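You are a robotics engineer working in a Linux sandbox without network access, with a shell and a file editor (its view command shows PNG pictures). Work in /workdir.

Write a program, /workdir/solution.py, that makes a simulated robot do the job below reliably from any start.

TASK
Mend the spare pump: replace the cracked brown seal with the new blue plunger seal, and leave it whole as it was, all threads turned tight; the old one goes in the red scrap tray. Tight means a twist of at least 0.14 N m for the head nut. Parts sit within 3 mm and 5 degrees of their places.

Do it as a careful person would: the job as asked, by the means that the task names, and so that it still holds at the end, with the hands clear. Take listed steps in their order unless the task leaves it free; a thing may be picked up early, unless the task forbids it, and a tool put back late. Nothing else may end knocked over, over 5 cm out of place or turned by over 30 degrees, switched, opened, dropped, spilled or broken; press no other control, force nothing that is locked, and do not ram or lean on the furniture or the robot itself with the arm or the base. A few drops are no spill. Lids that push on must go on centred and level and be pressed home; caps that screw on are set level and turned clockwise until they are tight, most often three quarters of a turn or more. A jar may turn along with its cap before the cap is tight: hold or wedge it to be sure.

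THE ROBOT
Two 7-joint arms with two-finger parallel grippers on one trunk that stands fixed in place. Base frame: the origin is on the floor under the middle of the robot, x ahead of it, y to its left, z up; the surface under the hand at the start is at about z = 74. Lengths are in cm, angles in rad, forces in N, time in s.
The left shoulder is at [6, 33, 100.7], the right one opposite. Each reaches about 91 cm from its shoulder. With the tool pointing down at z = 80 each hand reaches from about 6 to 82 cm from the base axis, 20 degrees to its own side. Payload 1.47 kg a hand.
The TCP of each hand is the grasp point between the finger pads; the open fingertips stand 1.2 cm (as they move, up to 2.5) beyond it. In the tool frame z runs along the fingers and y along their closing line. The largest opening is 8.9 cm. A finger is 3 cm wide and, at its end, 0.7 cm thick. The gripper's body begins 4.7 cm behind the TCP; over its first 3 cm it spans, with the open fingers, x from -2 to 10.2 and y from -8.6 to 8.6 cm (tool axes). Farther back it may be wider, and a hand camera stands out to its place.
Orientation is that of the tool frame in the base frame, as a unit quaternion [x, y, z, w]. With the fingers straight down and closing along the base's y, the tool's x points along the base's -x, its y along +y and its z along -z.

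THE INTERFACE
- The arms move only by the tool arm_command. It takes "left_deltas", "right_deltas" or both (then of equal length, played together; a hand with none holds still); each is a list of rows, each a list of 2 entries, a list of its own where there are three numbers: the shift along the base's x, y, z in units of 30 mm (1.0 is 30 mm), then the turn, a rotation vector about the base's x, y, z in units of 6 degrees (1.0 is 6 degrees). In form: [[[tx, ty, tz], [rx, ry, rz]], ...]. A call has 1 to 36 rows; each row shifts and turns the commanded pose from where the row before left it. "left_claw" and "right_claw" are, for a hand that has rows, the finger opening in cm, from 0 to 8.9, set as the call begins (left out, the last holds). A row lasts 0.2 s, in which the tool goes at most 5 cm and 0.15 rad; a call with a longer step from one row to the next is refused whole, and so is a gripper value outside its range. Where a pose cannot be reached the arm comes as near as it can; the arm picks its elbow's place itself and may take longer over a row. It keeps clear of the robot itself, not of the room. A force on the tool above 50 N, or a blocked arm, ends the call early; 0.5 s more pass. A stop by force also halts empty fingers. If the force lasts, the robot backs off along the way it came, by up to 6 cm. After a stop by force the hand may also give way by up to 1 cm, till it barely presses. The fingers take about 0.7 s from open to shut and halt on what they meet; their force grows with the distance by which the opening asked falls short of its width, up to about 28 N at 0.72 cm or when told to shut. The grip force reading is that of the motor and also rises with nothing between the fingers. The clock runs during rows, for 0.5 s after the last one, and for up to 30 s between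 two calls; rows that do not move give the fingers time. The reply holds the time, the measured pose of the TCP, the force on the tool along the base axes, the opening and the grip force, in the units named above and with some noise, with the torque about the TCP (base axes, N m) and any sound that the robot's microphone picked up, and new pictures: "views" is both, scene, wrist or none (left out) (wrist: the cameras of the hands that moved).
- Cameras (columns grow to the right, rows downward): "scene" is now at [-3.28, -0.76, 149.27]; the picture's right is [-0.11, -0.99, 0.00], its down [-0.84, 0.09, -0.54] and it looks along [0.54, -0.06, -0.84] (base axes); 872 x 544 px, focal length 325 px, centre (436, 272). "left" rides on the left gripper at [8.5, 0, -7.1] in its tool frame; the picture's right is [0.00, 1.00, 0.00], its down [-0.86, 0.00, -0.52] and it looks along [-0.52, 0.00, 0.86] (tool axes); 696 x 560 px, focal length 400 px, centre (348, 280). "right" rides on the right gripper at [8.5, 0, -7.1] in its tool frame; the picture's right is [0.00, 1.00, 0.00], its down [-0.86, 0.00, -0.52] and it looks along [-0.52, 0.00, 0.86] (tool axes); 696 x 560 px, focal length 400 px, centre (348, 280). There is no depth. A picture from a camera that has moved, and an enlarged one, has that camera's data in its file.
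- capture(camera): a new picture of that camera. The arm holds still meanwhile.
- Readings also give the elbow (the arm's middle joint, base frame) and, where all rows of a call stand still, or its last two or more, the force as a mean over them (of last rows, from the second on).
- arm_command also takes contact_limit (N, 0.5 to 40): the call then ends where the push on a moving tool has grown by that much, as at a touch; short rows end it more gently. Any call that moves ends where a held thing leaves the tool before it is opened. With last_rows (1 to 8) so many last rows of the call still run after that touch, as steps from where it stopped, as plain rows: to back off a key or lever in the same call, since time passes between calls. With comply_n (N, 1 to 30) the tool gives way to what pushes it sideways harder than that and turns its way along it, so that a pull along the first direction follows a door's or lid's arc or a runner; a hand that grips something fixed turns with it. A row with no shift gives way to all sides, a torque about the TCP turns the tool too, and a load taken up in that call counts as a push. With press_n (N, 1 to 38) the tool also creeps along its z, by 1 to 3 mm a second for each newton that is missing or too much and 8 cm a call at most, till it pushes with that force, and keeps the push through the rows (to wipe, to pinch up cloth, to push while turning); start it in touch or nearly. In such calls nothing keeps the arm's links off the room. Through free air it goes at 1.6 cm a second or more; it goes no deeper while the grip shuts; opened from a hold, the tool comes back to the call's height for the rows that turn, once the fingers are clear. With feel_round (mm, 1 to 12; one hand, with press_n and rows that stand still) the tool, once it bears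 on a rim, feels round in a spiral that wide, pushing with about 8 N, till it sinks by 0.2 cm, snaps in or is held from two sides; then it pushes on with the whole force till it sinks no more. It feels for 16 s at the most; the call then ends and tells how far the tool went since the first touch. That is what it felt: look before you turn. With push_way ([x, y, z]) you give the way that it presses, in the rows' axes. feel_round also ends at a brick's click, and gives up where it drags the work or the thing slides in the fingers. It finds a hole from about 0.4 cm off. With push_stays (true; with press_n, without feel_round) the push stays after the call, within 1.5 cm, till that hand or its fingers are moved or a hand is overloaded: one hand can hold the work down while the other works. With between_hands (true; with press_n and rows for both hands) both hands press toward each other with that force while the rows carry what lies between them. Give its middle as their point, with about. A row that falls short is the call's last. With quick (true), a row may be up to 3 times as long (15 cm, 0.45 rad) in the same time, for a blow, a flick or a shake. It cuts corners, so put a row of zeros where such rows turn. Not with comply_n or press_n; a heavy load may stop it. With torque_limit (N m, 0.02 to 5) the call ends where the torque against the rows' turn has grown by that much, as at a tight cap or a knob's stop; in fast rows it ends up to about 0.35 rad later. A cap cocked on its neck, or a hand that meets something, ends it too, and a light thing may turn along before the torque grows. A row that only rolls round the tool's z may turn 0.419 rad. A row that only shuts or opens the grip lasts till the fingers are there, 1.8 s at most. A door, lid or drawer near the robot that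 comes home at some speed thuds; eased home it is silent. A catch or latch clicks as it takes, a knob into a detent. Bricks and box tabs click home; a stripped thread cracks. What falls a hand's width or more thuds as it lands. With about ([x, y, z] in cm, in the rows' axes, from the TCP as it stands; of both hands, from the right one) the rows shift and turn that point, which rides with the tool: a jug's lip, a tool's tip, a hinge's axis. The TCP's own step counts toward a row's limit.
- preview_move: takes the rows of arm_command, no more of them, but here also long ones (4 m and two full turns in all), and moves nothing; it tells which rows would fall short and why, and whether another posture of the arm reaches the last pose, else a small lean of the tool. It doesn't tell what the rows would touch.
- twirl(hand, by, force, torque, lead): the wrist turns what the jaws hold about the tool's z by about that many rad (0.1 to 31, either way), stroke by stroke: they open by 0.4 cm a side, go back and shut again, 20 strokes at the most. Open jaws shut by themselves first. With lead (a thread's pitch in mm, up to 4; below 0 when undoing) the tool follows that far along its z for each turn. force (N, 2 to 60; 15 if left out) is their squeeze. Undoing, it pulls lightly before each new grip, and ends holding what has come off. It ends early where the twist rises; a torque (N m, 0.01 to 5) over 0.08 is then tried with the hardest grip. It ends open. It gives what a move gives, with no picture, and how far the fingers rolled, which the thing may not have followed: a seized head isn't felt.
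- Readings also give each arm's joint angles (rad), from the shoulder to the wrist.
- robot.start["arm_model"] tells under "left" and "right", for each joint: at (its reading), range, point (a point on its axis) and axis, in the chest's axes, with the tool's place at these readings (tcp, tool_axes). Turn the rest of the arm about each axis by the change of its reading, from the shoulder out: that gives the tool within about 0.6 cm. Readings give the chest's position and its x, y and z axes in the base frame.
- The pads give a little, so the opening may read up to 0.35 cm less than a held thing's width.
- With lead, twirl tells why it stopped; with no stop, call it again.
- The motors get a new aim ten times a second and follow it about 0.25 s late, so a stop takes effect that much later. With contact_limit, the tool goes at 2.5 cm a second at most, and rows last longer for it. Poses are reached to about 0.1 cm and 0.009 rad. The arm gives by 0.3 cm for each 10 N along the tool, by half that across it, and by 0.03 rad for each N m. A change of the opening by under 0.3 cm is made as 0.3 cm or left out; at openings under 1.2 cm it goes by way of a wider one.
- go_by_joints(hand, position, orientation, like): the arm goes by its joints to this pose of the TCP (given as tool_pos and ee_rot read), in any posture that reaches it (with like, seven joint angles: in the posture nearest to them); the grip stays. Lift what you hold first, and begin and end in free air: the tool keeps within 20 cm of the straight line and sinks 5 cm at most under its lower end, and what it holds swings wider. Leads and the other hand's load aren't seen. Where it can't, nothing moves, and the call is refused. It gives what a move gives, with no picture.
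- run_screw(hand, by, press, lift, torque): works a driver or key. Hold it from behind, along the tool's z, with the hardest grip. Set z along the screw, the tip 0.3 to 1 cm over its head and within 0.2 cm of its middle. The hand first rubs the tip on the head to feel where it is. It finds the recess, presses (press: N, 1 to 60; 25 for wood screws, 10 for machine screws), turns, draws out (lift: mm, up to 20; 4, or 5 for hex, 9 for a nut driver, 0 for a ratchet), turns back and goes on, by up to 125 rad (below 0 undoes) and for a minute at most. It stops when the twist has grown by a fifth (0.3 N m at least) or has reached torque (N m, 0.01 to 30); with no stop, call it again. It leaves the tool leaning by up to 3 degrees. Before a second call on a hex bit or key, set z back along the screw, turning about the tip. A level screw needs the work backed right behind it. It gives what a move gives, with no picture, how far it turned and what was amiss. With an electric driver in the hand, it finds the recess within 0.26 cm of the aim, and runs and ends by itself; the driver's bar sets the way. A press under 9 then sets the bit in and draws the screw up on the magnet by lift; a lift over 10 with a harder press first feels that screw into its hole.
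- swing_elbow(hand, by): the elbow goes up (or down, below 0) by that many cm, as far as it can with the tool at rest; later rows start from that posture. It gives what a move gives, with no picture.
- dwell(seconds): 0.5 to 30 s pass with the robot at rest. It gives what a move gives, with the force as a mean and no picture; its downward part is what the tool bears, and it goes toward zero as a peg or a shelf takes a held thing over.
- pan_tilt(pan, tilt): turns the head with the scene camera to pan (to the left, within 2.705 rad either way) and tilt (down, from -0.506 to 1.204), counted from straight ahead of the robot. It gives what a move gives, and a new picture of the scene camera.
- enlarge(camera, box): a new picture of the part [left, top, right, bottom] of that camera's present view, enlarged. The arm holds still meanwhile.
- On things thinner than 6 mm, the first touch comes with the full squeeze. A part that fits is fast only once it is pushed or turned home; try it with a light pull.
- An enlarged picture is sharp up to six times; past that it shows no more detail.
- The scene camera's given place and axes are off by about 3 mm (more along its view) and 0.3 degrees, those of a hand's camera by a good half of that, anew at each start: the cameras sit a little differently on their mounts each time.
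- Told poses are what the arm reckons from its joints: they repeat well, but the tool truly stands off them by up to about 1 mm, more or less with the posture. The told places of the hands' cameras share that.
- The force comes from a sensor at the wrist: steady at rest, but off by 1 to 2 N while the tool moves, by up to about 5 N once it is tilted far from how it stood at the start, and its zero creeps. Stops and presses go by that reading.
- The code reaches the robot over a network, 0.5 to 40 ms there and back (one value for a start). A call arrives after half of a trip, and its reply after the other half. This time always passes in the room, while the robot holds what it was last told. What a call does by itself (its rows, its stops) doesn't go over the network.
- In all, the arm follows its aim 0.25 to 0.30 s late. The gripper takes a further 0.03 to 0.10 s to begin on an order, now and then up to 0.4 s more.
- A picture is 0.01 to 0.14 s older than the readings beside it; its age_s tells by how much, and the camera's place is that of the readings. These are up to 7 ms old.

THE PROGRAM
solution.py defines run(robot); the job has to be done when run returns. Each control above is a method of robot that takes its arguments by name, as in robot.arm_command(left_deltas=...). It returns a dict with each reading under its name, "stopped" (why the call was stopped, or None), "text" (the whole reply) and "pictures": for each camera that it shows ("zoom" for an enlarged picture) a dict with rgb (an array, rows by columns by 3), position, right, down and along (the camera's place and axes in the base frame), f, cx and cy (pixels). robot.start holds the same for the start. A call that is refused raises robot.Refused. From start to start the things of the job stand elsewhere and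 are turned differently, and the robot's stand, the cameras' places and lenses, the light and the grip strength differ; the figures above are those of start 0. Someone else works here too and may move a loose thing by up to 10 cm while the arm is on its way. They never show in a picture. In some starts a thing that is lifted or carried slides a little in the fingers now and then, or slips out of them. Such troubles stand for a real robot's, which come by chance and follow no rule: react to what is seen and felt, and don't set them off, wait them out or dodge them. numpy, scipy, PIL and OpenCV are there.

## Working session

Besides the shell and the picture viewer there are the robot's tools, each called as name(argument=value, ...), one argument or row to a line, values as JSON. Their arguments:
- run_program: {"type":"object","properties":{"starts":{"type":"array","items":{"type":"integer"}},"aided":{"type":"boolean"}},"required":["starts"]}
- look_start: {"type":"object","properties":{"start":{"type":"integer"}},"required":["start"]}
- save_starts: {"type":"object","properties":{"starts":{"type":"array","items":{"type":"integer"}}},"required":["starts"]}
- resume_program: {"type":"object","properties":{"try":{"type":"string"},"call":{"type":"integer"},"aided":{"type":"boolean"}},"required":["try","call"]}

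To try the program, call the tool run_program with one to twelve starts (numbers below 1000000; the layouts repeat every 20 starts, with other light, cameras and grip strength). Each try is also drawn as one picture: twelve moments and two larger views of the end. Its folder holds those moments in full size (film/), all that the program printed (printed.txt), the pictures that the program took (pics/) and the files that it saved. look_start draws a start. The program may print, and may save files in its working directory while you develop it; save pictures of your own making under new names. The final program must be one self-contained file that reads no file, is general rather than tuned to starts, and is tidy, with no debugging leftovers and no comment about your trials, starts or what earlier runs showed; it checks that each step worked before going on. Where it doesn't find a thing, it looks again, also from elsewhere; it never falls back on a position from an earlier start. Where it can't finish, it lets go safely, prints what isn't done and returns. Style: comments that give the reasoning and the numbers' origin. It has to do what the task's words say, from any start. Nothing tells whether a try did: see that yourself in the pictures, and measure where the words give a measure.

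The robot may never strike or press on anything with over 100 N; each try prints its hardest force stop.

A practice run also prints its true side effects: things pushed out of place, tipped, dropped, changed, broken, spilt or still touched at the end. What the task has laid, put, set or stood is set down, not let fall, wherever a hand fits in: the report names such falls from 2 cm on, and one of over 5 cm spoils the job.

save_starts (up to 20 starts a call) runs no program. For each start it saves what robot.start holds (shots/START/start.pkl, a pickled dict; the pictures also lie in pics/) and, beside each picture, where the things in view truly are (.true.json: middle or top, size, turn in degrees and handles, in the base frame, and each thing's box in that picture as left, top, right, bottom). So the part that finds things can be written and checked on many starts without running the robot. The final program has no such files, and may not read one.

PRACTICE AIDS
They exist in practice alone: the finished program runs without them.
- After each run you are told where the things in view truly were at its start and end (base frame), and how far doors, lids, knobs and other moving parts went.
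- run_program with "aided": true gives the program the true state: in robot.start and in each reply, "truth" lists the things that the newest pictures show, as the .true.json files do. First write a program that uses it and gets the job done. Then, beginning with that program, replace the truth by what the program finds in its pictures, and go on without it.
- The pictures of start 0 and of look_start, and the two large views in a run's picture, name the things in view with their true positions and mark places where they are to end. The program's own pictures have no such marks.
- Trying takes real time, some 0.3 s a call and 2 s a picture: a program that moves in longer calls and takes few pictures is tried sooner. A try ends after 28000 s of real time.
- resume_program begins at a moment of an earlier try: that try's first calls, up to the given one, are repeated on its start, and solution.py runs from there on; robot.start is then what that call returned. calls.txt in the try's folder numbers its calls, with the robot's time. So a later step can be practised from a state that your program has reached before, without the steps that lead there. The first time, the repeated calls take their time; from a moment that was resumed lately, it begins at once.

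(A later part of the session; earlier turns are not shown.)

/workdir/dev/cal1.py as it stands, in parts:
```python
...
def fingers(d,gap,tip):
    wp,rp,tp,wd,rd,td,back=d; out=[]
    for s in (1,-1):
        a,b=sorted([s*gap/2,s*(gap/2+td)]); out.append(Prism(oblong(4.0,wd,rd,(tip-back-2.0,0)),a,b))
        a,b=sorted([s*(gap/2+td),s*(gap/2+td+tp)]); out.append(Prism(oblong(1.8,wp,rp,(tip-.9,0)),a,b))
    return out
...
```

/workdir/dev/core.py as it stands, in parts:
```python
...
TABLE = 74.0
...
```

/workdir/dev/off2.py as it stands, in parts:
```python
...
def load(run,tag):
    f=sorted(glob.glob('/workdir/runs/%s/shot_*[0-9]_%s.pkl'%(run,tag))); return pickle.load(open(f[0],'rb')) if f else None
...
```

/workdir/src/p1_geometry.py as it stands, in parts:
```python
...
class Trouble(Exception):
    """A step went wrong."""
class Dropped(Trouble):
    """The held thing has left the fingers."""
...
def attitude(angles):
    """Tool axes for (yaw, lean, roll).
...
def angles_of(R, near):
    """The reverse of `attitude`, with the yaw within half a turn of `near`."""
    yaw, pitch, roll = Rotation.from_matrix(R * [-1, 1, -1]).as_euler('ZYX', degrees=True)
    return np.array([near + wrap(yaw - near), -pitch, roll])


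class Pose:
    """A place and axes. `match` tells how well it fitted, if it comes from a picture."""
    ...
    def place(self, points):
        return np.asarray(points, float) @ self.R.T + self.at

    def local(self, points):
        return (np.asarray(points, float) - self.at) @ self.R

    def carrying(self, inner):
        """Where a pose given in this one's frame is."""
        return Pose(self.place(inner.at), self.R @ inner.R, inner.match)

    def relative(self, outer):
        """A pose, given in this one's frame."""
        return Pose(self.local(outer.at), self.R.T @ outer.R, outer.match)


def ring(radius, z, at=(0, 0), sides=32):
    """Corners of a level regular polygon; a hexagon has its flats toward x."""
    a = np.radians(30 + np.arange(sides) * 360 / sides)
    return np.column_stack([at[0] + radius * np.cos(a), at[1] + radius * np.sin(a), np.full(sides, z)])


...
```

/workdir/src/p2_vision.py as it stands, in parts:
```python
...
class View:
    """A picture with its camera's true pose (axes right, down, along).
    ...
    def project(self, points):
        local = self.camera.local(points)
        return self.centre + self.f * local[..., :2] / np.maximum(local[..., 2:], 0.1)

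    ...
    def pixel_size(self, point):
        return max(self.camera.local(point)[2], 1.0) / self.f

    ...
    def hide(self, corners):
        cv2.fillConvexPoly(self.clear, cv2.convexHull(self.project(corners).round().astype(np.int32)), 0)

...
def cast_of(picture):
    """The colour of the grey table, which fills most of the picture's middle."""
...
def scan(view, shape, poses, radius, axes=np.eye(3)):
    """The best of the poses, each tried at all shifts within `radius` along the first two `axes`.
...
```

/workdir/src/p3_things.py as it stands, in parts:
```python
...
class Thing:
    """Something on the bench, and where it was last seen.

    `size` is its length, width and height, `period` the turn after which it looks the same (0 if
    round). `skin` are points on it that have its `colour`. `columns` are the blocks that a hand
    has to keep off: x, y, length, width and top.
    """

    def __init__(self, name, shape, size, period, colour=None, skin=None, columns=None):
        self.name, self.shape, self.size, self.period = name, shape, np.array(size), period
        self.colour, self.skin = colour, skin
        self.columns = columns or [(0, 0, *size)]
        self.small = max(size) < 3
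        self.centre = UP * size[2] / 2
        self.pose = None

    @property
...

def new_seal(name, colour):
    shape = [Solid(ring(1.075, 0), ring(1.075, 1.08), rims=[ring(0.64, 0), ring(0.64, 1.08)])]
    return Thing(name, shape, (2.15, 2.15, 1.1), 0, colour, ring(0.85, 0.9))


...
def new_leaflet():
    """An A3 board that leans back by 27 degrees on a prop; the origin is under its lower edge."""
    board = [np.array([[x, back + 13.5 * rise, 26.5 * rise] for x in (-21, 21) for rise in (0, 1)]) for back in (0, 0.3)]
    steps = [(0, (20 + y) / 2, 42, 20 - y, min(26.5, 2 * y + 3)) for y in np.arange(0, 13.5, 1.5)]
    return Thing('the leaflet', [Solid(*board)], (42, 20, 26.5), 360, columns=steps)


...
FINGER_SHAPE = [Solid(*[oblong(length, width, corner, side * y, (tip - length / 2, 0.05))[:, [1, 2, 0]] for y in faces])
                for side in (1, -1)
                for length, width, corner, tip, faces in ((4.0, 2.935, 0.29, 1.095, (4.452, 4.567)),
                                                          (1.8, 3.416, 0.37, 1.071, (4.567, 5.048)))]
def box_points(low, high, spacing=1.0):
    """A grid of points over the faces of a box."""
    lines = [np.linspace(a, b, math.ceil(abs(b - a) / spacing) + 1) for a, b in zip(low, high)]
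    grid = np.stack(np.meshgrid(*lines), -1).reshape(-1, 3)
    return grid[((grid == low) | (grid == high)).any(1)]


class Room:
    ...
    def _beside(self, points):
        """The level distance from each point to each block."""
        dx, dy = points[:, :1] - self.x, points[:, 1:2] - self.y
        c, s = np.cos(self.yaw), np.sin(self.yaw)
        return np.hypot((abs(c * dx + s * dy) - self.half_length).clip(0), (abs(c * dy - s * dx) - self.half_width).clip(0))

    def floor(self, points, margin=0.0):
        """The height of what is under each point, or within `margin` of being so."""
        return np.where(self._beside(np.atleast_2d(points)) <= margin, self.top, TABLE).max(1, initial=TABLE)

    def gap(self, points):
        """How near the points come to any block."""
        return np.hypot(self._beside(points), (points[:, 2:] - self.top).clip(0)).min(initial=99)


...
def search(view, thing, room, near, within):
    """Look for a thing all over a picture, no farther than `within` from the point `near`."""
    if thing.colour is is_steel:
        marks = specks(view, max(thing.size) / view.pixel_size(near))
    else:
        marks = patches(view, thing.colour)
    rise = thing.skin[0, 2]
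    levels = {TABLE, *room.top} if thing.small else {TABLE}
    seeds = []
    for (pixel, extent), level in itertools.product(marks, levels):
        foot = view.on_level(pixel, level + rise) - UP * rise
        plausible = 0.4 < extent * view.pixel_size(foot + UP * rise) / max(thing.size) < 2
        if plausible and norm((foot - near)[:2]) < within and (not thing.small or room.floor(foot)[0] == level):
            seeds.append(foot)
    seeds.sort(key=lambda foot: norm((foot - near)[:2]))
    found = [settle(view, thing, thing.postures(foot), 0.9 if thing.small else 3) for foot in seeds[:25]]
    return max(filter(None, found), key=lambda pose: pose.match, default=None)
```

```bash
cd /workdir/src; python3 - <<'E'
import re
s=open('p3_things.py').read()
s=s.replace("leans back by 27 degrees","leans back by 30 degrees").replace("back + 13.5 * rise","back + 15 * rise").replace("min(26.5, 2 * y + 3)) for y in np.arange(0, 13.5, 1.5)","min(26.5, 1.8 * (y + 1))) for y in range(15)")
s=s.replace('''    def gap(self, points):
        """How near the points come to any block."""
        return np.hypot(self._beside(points), (points[:, 2:] - self.top).clip(0)).min(initial=99)
''','''    def gap(self, points, level):
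        """How near the points come to any block that stands out over a level."""
        gaps = np.hypot(self._beside(points), (points[:, 2:] - self.top).clip(0))
        return gaps[:, self.top > level + 0.1].min(initial=99)

    def hides(self, point, eye):
        sight = point + np.linspace(0, 1, 200)[:, None] * (eye - point)
        return (self.floor(sight) > sight[:, 2] + 0.5).any()
''')
s=s.replace('''    levels = {TABLE, *room.top} if thing.small else {TABLE}
''','''    levels = {TABLE, *room.top[room.half_width > 1.5]} if thing.small else {TABLE}
''')
s=s.replace('''        plausible = 0.4 < extent * view.pixel_size(foot + UP * rise) / max(thing.size) < 2
        if plausible and norm((foot - near)[:2]) < within and (not thing.small or room.floor(foot)[0] == level):
            seeds.append(foot)
''','''        skin = foot + UP * rise
        if norm((foot - near)[:2]) < within and 0.4 < extent * view.pixel_size(skin) / max(thing.size) < 2:
            if not thing.small or (room.floor(foot)[0] == level and not room.hides(skin, view.camera.at)):
                seeds.append(foot)
''')
s=s.replace('''    round). `skin` are points on it that have its `colour`. `columns` are the blocks that a hand
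    has to keep off: x, y, length, width and top.
''','''    round). `skin` are points on it that have its `colour`. `columns` are the blocks that a hand
    has to keep off: x, y, length, width and top. `squeeze` is the opening to ask for to hold it.
''').replace("columns=None):","columns=None, squeeze=0.0):").replace("self.colour, self.skin = colour, skin","self.colour, self.skin, self.squeeze = colour, skin, squeeze")
s=s.replace("def new_seal(name, colour):","def new_seal(name, colour, squeeze=0.0):").replace("0, colour, ring(0.85, 0.9))","0, colour, ring(0.85, 0.9), squeeze=squeeze)")
s=s.replace("        self.centre = UP * size[2] / 2\n","        self.centre = UP * size[2] / 2\n        self.corners = np.concatenate([part.corners for part in shape])\n")
open('p3_things.py','w').write(s)
E
cat > p4_hand.py <<'E'
# --------------------------------------------------------------------------------- the hands

STILL = [[0, 0, 0], [0, 0, 0]]
WIDE = 8.9


def fingertips(opening):
    """How far the fingertips stand beyond the TCP; felt out against the table."""
    return np.interp(opening, (0, 1.3, 2.2, 3.2, 4.2, 6, WIDE), (2.43, 2.52, 2.52, 2.47, 2.39, 2.11, 1.21))


def finger_boxes(opening):
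    """Each finger's tip and the link behind it, as opposite corners in the tool's frame."""
    tip, inner = fingertips(opening), opening / 2
    return [((-width, side * inner, tip - near), (width, side * (inner + thick), tip - far))
            for side in (1, -1) for width, thick, near, far in ((1.75, 0.75, 0, 2), (2, 2.8, 2, 4.2))]


def hand_points(opening):
    """Points all over the hand: fingers, knuckles, camera and wrist."""
    span = min(opening / 2 + 4.8, 8.6)
    boxes = finger_boxes(opening) + [((-2.1, -span, -8), (2.1, span, fingertips(opening) - 4.2)),
                                     ((2, -2.3, -12), (10.2, 2.3, -4.7))]
    return np.concatenate([box_points(*box) for box in boxes] + [ring(5.5, z) for z in range(-26, -7, 2)])


class Hand:
    """One arm with its gripper and camera.

    Rows add to the commanded pose, which no reading shows, and each landing scatters about it by
    0.3 mm. So `aim` and `angles` keep that pose by adding up the rows, and only lean on the readings.
    """

    def __init__(self, robot, side):
        self.robot, self.side, self.sign = robot, side, 1 if side == 'left' else -1
        self.shoulder = np.array([6, 33 * self.sign, 100.7])
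        self.home = np.array([25.0, 45 * self.sign, 110]), np.array([180.0 - 120 * self.sign, 0, 0])
        self.readings = dict(robot.start)
        self.aim, self.angles = self.tool.at, angles_of(self.tool.R, self._wrist_yaw())
        self.load = self.hold = None  # the held thing, and its pose in the tool's frame
        self.sight = self.mount = None

    def _read(self, name):
        return np.array(self.readings[f'{self.side}_{name}'], float)

    @property
    def tool(self):
        return Pose(self._read('tool_pos'), Rotation.from_quat(self._read('ee_rot')).as_matrix())

    @property
    def force(self):
        return self._read('contact_force')

    @property
    def opening(self):
        return float(self._read('opening'))

    def twist_about(self, tip):
        """The torque about the vertical through a point of the tool (N m)."""
        return (self._read('wrist_torque') - np.cross(self.tool.R @ tip / 100, self.force))[2]

    def facing(self, at):
        """The yaw that has the last joint in mid-range at a place; it turns 180 either way from there."""
        return 180 + math.degrees(math.atan2(*(at - self.shoulder)[1::-1]))

    def _wrist_yaw(self):
        return self.facing(self.tool.at) + self.sign * math.degrees(self._read('joint angles')[6])

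    def slack(self, at, angles=ORIGIN):
        """How much farther the arm could stretch. The three lengths are those of the arm's model."""
        wrist = at - 24.7 * attitude(angles)[:, 2] - self.shoulder
        return 64.8 - math.hypot(norm(wrist[:2]) - 7.6, wrist[2])

    def reaches(self, *places):
        return all(self.slack(at) > 0.7 for at in places)

    def _call(self, control, **arguments):
        reply = getattr(self.robot, control)(**arguments)
        self.readings.update(reply)
        return reply['stopped'] or ''

    def _reckon(self):
        """Take over a reading that is off by more than a landing's scatter, else a sixth of it."""
        miss, askew = self.tool.at - self.aim, angles_of(self.tool.R, self.angles[0]) - self.angles
        self.aim = self.aim + np.where(abs(miss) > 0.12, miss, miss / 6)
        self.angles = self.angles + np.where(abs(askew) > 0.8, askew, askew / 6)
        return norm(miss), norm(askew)

    def unwind(self):
        """Go home in the arm's plainest posture: elbow up, every joint far from its ends."""
        at, angles = self.home
        inward = (180 - self.facing(at)) * self.sign
        like = np.radians([inward, 0, 0, 115, 0, 75, self.sign * (angles[0] - self.facing(at))])
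        self._call('go_by_joints', hand=self.side, position=at.tolist(), like=like.tolist(),
                   orientation=Rotation.from_matrix(attitude(angles)).as_quat().tolist())
        self.aim, self.angles = at, angles
        self._reckon()

    def raise_elbow(self):
        self._call('swing_elbow', hand=self.side, by=40)

    def _falls_short(self, rows):
        return 'fall short' in self.robot.preview_move(**{self.side + '_deltas': rows})['text']

    def follow(self, points, angles, pace=3.0, touch=None, tip=ORIGIN):
        """Lead the tool's point `tip` along a path, `pace` cm a row. True if it met `touch` N on the way."""
        track = np.vstack([np.append(self.aim + attitude(self.angles) @ tip, self.angles), np.hstack([points, angles])])
        shift, swing = (norm(np.diff(part, axis=0), axis=1) for part in (track[:, :3], track[:, 3:]))
        # A row may turn 8.6 degrees at most.
        effort = np.cumsum([0, *np.maximum((shift + np.radians(swing) * norm(tip)) / pace, swing / 7.5) + 1e-6])
        marks = np.linspace(0, effort[-1], math.ceil(effort[-1]) + 1)
        track = np.column_stack([np.interp(marks, effort, column) for column in track.T])
        poses = [Pose(row[:3] - attitude(row[3:]) @ tip, attitude(row[3:])) for row in track]
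        rows = [[((b.at - a.at) / 3).tolist(), (Rotation.from_matrix(b.R @ a.R.T).as_rotvec(degrees=True) / 6).tolist()]
                for a, b in zip(poses, poses[1:])]
        for first in range(0, len(rows), 34):
            part = rows[first:first + 34]
            # An arm that falls short leaves its line without a stop, so ask first.
            if (shift.sum() > 1.5 or swing.sum() > 4) and self._falls_short(part):
                self.raise_elbow()
                if self._falls_short(part):
                    raise Trouble(f'the {self.side} hand cannot get there')
            options = {'contact_limit': touch} if touch else {}
            stopped = self._call('arm_command', **{self.side + '_deltas': part + [STILL] * (0 if touch else 2)}, **options)
            last = first + len(part)
            if stopped:
                last = min(range(first, last + 1), key=lambda k: norm(poses[k].at - self.tool.at) + norm(poses[k].R - self.tool.R))
            self.aim, self.angles = poses[last].at, track[last, 3:]
            miss, askew = self._reckon()
            if self.load and 'left the tool' in stopped:
                raise Dropped(f'{self.load.name} slipped out of the fingers')
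            if stopped and touch:
                return True
            if stopped or miss > 0.8 or askew > 4:
                raise Trouble(f'the {self.side} hand was held up: {stopped or "it fell short"}')
        return False

    def go(self, at, angles=None, **options):
        return self.follow([at], [self.angles if angles is None else angles], **options)

    def shift(self, step, **options):
        return self.go(self.aim + step, **options)

    def claw(self, opening):
        self._call('arm_command', **{self.side + '_deltas': [STILL], self.side + '_claw': float(opening)})

    def rest(self):
        self._call('dwell', seconds=0.5)

    def twirl(self, **options):
        """Spin a nut with the fingers; returns why it stopped."""
        stopped = self._call('twirl', hand=self.side, force=20, **options)
        self.angles = np.array([angles_of(self.tool.R, self._wrist_yaw())[0], *self.angles[1:]])
        self._reckon()
        return stopped

    def calibrate(self):
        """Find how the camera sits on its mount, from where it sees the wide-open fingers.

        Its told place is off by 2 mm or so, more than the parts' fits allow. Needs bare table below.
        """
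        picture = self.robot.capture(camera=self.side)['pictures'][self.side]
        view, tool = View(picture), self.tool
        eye, axes = view.camera.at, view.camera.R
        guesses = [Pose(tool.at + depth * axes[:, 2], tool.R) for depth in np.arange(-0.6, 0.61, 0.15)]
        seen = fit(view, FINGER_SHAPE, scan(view, FINGER_SHAPE, guesses, 0.6, axes), (0.5, 0.5, 0.5, 0.17, 0.17, 0.17), axes, eye)
        if seen.match < 0.4:
            raise Trouble(f'the {self.side} camera does not show the fingers')
        self.mount = view.camera.relative(tool.carrying(seen.relative(view.camera)))
        self.sight = View(picture, self.mount, cast_of(picture))  # kept as a view in the tool's frame
        self.sight.camera = tool.relative(self.sight.camera)

    def look(self, points=None):
        """A view from the hand's camera, with the fingers blanked out; enlarged on `points`, if given."""
        if points is None:
            picture = self.robot.capture(camera=self.side)['pictures'][self.side]
        else:
            box = box_around(self.sight, self.tool.local(points))
            picture = self.robot.enlarge(camera=self.side, box=box)['pictures']['zoom']
        view = View(picture, self.mount, self.sight.white)
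        view.tool = view.camera.carrying(self.sight.camera.relative(Pose(ORIGIN)))
        if self.load is None:
            for box in finger_boxes(self.opening):
                view.hide(view.tool.place(box_points(*box, spacing=9)))
        return view


def box_around(view, points):
    """A part of the picture, of its own shape, that holds the points; a third of its width at least."""
    size, pixels = np.array(view.rgb.shape[1::-1]), view.project(points)
    half = size / 2 * np.clip(((np.ptp(pixels, axis=0) + 60) / size).max(), 1 / 3, 1)
    middle = np.clip((pixels.min(0) + pixels.max(0)) / 2, half, size - half)
    return np.concatenate([middle - half, middle + half]).round().astype(int).tolist()


E
```

```text
(no output)
```

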